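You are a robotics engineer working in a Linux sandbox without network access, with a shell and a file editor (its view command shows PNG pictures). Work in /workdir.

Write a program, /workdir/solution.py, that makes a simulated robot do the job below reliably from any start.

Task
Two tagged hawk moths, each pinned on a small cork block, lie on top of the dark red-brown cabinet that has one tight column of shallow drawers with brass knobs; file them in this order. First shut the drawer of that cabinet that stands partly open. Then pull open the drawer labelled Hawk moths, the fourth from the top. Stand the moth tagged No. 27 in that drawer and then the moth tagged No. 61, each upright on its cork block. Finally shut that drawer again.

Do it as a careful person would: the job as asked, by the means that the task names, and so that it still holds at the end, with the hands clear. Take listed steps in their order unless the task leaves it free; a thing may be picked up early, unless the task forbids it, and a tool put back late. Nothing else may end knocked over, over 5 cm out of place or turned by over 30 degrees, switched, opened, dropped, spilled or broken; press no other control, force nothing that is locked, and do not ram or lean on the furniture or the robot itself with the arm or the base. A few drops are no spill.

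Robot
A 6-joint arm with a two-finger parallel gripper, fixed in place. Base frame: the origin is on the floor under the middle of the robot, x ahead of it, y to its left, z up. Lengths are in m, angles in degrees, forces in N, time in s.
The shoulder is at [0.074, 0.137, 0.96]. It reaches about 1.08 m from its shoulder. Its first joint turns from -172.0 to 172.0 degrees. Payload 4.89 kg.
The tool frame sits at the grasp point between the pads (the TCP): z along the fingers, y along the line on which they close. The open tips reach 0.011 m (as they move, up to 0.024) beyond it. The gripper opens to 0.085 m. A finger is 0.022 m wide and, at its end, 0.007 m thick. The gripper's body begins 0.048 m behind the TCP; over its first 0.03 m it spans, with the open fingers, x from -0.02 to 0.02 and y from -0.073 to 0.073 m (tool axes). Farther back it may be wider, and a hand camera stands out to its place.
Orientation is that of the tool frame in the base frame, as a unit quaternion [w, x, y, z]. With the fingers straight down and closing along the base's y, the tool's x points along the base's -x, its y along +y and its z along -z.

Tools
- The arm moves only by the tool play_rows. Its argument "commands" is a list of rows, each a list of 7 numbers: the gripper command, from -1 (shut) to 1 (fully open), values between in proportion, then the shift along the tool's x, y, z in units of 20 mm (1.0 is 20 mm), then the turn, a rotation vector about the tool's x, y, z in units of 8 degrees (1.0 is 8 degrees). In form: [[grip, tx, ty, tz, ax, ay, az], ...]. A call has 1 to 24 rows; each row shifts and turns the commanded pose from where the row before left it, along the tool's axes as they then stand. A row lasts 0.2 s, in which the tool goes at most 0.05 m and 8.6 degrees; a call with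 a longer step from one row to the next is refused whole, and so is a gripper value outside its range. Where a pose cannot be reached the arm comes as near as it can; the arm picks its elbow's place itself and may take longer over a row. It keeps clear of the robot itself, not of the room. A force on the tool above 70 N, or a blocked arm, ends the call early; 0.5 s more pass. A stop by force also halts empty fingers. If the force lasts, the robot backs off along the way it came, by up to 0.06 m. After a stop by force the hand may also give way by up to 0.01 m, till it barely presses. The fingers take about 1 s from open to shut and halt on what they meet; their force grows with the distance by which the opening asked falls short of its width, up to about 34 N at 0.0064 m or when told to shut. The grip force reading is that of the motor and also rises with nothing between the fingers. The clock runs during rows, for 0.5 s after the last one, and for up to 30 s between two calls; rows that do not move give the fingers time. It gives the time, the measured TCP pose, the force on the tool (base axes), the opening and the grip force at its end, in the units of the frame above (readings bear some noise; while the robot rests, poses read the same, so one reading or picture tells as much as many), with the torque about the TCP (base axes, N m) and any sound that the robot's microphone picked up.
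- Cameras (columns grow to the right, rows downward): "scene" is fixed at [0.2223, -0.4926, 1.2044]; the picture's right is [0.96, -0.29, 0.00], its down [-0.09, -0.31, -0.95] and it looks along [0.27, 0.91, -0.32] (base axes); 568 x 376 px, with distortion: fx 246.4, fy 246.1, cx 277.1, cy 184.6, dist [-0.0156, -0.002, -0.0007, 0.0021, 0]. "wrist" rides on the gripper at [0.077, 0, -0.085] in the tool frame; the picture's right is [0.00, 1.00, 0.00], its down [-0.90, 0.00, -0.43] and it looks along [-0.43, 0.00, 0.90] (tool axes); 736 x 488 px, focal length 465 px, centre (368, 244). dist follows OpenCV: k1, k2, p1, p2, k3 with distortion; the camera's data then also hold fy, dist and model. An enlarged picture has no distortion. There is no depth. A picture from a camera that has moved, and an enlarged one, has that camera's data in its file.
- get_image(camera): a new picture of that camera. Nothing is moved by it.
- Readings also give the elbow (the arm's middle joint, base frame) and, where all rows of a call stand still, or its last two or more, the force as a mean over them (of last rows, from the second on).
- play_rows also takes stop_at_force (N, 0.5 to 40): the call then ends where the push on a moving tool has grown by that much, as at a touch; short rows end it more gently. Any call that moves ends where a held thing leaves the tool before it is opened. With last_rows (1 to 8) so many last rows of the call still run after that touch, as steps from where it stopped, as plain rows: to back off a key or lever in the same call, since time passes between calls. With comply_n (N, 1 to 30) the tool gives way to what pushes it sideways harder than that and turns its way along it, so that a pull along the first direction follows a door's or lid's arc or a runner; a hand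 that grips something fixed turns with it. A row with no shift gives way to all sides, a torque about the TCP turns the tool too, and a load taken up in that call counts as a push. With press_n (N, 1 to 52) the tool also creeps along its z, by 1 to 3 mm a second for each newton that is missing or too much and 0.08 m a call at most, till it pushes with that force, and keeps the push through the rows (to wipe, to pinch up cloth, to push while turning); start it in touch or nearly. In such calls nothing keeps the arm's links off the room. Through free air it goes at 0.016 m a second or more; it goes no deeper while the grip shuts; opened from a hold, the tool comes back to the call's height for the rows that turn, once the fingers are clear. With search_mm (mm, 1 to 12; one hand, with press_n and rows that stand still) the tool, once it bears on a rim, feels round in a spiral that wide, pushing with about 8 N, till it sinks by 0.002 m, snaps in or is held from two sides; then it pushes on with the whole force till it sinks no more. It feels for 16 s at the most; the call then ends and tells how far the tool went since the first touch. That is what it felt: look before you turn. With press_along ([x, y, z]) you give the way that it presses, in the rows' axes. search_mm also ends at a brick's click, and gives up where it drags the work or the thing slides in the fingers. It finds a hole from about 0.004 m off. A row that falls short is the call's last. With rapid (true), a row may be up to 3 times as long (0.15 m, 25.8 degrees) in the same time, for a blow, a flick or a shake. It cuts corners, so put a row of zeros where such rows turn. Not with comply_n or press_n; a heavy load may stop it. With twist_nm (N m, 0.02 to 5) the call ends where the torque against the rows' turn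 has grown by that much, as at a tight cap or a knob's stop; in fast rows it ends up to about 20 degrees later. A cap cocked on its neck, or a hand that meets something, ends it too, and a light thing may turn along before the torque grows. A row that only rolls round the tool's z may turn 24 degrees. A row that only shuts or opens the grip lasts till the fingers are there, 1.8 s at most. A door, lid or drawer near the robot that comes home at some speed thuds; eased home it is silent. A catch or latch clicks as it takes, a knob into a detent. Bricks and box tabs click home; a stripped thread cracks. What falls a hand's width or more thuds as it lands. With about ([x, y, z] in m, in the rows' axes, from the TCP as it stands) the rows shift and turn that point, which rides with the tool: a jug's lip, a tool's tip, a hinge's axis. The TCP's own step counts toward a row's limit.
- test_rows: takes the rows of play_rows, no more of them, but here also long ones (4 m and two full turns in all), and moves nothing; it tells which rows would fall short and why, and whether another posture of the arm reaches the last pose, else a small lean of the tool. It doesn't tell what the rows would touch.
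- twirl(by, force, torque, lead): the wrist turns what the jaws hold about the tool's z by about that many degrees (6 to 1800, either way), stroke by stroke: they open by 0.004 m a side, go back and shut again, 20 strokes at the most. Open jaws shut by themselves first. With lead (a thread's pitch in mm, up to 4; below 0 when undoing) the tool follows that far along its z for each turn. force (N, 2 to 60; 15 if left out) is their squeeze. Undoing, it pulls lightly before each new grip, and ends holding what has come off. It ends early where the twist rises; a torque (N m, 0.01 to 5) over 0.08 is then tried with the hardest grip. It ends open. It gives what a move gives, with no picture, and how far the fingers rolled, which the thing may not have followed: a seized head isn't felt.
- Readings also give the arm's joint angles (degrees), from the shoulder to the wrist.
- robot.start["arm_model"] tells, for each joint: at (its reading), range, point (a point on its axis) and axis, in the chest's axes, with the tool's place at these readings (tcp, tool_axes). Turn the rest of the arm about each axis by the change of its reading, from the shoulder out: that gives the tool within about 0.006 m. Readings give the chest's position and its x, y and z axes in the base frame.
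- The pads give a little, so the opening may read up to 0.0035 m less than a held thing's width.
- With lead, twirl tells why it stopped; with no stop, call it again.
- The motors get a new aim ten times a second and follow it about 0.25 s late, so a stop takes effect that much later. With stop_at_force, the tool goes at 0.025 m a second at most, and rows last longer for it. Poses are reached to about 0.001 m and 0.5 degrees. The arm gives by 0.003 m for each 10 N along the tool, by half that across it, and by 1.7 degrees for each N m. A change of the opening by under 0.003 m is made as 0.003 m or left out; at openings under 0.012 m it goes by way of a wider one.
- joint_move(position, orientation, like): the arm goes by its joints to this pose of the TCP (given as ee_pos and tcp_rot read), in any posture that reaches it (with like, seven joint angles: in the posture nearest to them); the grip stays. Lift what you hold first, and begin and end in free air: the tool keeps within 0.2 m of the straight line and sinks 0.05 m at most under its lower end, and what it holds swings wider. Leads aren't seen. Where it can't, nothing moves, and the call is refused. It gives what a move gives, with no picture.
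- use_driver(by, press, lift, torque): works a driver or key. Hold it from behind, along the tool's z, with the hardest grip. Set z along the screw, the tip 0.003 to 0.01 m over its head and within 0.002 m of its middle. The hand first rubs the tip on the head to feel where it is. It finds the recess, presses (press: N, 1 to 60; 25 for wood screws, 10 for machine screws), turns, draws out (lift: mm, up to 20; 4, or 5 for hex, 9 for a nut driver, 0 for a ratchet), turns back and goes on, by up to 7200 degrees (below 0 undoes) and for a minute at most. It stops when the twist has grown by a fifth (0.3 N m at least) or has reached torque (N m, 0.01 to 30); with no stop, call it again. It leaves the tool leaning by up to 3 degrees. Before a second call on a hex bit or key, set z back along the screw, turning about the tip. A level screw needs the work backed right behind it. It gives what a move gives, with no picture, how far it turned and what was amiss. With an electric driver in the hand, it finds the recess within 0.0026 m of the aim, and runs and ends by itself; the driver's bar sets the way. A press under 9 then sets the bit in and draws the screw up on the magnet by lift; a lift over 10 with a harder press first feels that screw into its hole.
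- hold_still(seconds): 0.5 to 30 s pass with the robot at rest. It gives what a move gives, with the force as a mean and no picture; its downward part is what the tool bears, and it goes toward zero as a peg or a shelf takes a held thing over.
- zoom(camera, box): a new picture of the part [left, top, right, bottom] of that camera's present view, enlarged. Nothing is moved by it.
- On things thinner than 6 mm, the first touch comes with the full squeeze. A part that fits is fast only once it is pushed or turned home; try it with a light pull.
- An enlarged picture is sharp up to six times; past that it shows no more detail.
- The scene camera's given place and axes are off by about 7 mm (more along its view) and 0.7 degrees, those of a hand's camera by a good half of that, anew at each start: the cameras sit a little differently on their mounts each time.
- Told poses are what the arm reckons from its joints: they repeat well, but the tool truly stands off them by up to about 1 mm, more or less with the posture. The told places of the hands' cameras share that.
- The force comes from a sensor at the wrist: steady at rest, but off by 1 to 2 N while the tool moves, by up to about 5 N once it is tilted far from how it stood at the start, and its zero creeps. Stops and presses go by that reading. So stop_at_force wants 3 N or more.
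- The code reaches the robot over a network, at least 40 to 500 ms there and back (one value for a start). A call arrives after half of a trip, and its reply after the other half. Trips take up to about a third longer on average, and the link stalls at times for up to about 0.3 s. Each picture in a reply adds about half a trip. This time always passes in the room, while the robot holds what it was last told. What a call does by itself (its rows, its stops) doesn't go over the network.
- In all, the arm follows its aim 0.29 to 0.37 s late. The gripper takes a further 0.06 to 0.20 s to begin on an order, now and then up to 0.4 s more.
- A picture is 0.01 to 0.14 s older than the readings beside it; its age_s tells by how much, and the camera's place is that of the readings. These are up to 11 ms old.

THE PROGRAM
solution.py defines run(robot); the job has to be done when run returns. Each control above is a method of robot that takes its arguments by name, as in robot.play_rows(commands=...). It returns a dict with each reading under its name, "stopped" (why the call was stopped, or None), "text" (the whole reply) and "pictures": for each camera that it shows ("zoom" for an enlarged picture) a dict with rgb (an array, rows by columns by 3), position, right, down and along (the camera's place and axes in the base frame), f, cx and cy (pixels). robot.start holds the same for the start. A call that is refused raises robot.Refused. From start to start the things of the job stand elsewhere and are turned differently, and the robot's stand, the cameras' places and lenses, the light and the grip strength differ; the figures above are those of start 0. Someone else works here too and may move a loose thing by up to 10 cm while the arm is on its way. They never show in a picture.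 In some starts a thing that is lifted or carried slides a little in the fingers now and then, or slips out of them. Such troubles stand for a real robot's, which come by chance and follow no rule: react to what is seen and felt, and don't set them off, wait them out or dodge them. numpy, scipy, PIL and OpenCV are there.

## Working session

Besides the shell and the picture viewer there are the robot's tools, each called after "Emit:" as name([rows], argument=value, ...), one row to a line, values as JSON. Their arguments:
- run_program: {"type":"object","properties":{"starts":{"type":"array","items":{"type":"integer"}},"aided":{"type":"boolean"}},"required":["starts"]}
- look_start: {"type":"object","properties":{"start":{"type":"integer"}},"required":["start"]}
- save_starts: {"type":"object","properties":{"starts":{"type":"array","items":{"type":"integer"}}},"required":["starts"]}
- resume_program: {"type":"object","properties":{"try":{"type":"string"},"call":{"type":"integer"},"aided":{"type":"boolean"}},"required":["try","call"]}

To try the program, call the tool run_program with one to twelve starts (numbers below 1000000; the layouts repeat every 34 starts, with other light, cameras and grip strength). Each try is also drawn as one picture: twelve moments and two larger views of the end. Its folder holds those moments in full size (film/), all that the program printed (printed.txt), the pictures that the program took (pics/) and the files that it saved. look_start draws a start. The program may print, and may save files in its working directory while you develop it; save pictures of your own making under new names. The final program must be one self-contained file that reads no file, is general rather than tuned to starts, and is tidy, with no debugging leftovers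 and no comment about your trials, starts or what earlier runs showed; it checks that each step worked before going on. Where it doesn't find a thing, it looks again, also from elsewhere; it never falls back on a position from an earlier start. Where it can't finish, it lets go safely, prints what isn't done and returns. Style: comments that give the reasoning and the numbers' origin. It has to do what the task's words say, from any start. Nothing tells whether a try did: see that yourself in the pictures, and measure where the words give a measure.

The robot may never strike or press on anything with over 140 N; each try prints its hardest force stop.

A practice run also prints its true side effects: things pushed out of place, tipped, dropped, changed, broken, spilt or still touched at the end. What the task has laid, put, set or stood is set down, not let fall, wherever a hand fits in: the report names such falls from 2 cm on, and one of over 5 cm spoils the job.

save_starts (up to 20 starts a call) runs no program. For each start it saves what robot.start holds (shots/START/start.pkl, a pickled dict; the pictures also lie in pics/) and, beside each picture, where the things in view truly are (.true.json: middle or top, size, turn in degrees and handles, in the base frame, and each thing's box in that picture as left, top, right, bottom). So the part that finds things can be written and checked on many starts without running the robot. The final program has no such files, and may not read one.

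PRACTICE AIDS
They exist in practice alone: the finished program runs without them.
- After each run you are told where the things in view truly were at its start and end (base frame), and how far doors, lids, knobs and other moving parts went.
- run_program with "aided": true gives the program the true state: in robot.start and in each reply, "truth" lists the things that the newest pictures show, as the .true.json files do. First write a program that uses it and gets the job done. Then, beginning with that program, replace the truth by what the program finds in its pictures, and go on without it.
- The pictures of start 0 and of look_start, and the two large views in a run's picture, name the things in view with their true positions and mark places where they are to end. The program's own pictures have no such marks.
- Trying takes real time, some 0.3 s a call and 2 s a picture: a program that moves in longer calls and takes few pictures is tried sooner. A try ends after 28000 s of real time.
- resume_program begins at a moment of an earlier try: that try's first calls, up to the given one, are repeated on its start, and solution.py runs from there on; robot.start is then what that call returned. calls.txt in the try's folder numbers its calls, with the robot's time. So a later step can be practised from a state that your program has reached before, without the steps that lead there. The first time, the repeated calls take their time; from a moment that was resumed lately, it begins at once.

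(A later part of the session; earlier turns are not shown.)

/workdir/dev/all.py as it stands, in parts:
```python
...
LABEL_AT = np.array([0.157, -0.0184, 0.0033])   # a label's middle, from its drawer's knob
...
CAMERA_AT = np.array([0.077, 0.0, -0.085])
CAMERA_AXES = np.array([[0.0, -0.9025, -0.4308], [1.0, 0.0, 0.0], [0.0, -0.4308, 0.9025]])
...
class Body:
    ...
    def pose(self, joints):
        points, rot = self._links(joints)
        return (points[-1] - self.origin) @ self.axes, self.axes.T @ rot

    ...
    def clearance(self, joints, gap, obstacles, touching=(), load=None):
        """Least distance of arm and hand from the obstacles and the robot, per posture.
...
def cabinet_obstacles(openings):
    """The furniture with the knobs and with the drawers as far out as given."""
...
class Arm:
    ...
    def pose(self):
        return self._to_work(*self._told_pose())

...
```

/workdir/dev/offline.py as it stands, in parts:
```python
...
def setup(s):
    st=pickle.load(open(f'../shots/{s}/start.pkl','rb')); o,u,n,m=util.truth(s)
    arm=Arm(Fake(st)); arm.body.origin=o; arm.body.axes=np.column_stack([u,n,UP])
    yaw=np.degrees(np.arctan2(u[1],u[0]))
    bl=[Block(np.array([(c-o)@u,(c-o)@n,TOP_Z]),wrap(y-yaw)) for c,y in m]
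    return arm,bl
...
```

View /workdir/dev/t.png

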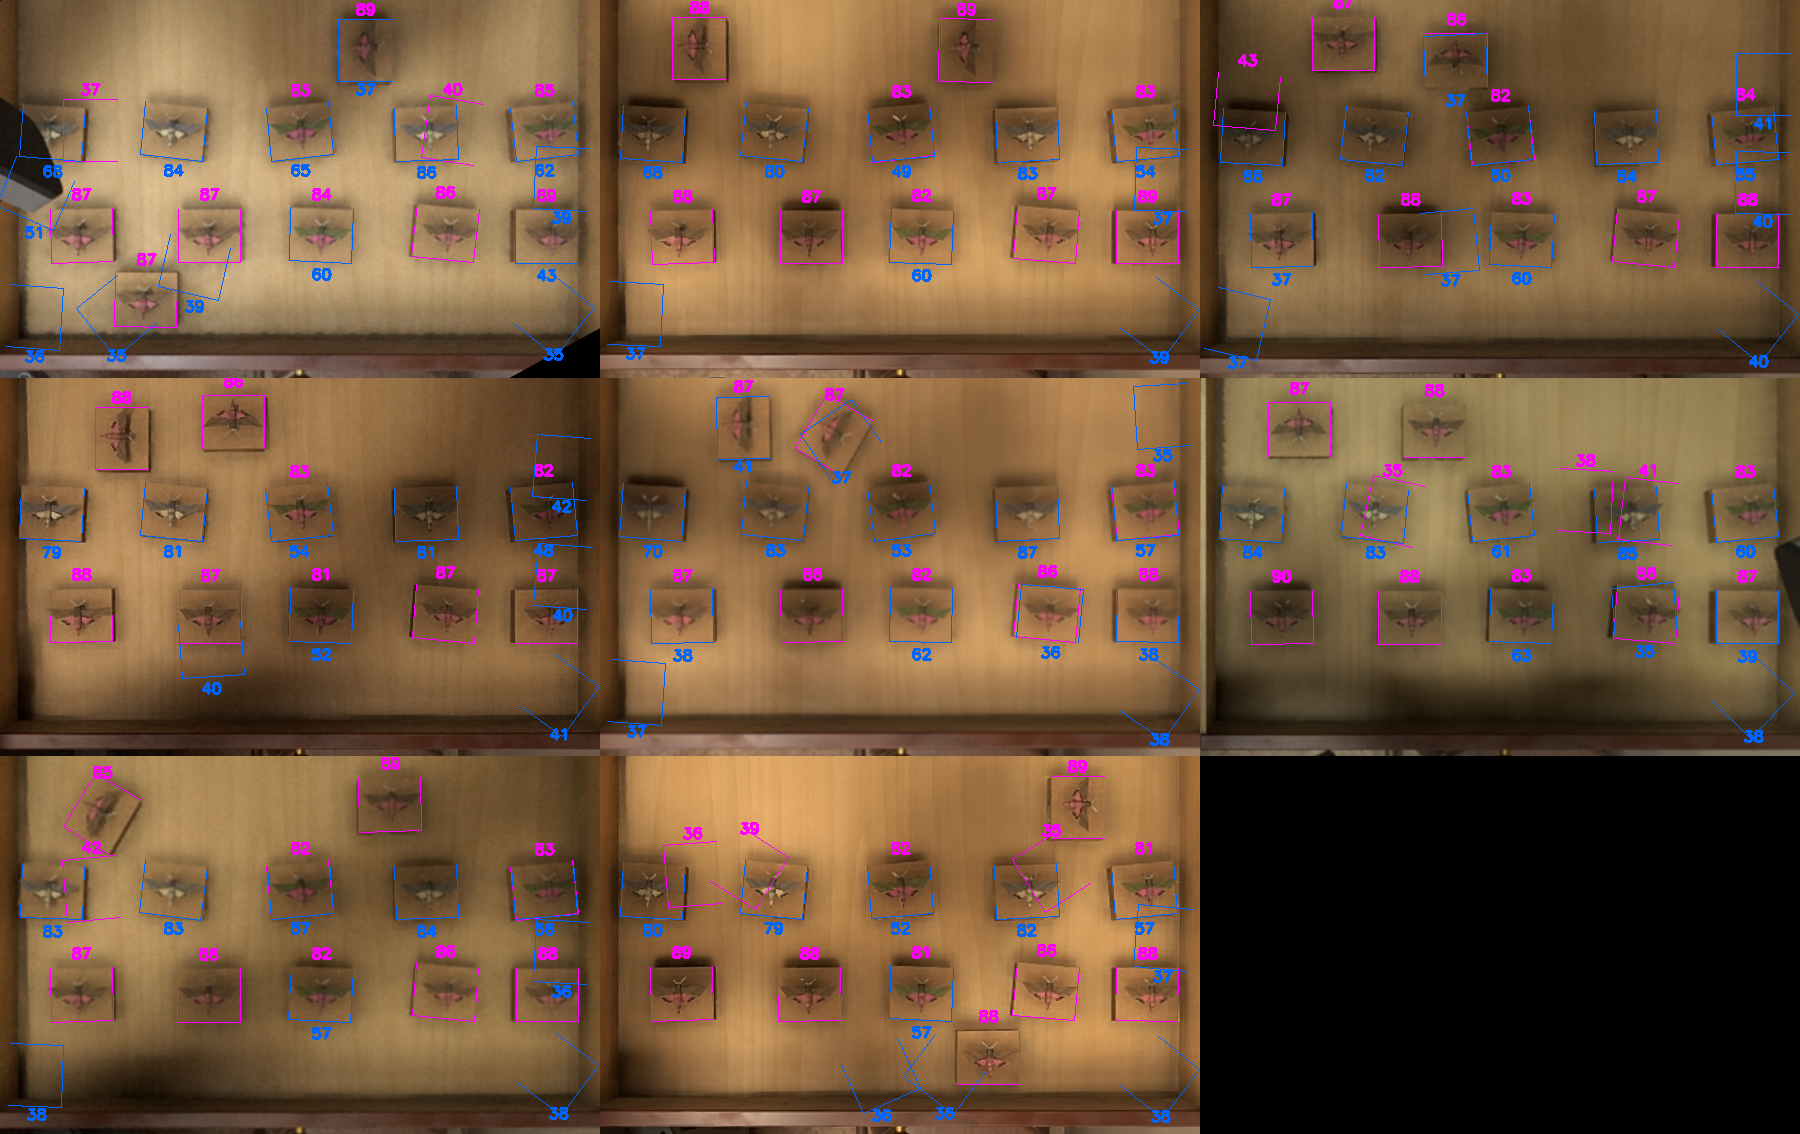

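```bash
cd /workdir/dev; cat > t23.py <<'E'
from offline import *
arm,bl=setup(4); b=arm.body
for q in ([-107.7,-11.8,96.2,91.5,89.9,-43.8],[-107.7,-8.6,93.9,85.3,90,-107.7],[-109.8,7.5,84.7,92.2,90,-109.8],[-90,-14,98,96,90,0],[-80,-14,98,96,90,0]):
    print(q,b.clearance(np.array(q),0.085,{}).round(3))
ob=cabinet_obstacles(np.eye(12)[2]*0.12)
arms=[setup(s)[0] for s in range(34)]
for post in ([-14,98,96],[-14,100,108],[-14,98,86],[-22,108,98],[-28,114,98],[-28,114,110],[-28,114,88],[-32,120,100]):
    J=np.array([[j,*post,90,0] for j in range(-80,81,10)],float)
    cl=np.array([a.body.clearance(J,0.085,ob) for a in arms])
    b.origin,b.axes=np.zeros(3),np.eye(3)
    p,R=b.pose(J[8]); al=R@CAMERA_AXES[:,2]
    print(post,'eye',(p+R@CAMERA_AT).round(2),'down %.0f'%np.degrees(-np.arcsin(al[2])),'min',(cl.min(0)*1000).astype(int),cl.argmin(0)[[0,8,16]])
print([int(np.degrees(np.arctan2(*((a.body.origin+a.body.axes@LABEL_AT)[:2]-[0.074,0])[::-1]))) for a in arms])
E
OMP_NUM_THREADS=1 python3 t23.py
```

```text
[-107.7, -11.8, 96.2, 91.5, 89.9, -43.8] [0.039]
[-107.7, -8.6, 93.9, 85.3, 90, -107.7] [0.041]
[-109.8, 7.5, 84.7, 92.2, 90, -109.8] [0.032]
[-90, -14, 98, 96, 90, 0] [0.083]
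[-80, -14, 98, 96, 90, 0] [0.094]
[-14, 98, 96] eye [0.4  0.13 1.26] down 52 min [63 60 59 59 54 50 52 54  9 -8 33 48 38 34 38 34  6] [30 13 29]
[-14, 100, 108] eye [0.43 0.13 1.26] down 42 min [ 63  60  59  59  54  50  52  54   5 -22  14  48  38  34  38  34   6] [30 13 29]
[-14, 98, 86] eye [0.38 0.13 1.26] down 62 min [63 60 59 59 54 50 52 52 37 12 53 48 38 34 38 34  6] [30 13 29]
[-22, 108, 98] eye [0.35 0.13 1.23] down 52 min [ 63  60  58  45  39  44  44  43  42  42  39  14  -9 -20  -2 -17 -49] [30  4 29]
[-28, 114, 98] eye [0.31 0.13 1.21] down 52 min [ 63  49  38  31  31  43  33  40  29  25  23  -5 -35 -50 -23 -25 -55] [30  4 17]
[-28, 114, 110] eye [0.34 0.13 1.23] down 40 min [ 63  49  38  31  31  43  52  54  58  58  27  -5 -35 -50 -23 -25 -55] [30  4 17]
[-28, 114, 88] eye [0.28 0.13 1.21] down 62 min [ 63  49  38  31  31  43  52  34  20  19   2  -5 -35 -50 -23 -25 -55] [30 16 17]
[-32, 120, 100] eye [0.28 0.13 1.19] down 52 min [ 48  33  23  24  28  43  40  27  15  14  -4  -8 -40 -66 -35 -25 -51] [13 16 17]
[8, -39, -39, -42, -39, -39, -37, 6, -42, -42, -38, -38, -37, -48, -42, -41, -38, -42, -39, 6, -38, -42, -37, 9, -39, -42, -42, 6, -38, 55, -41, 8, -37, -42]
```

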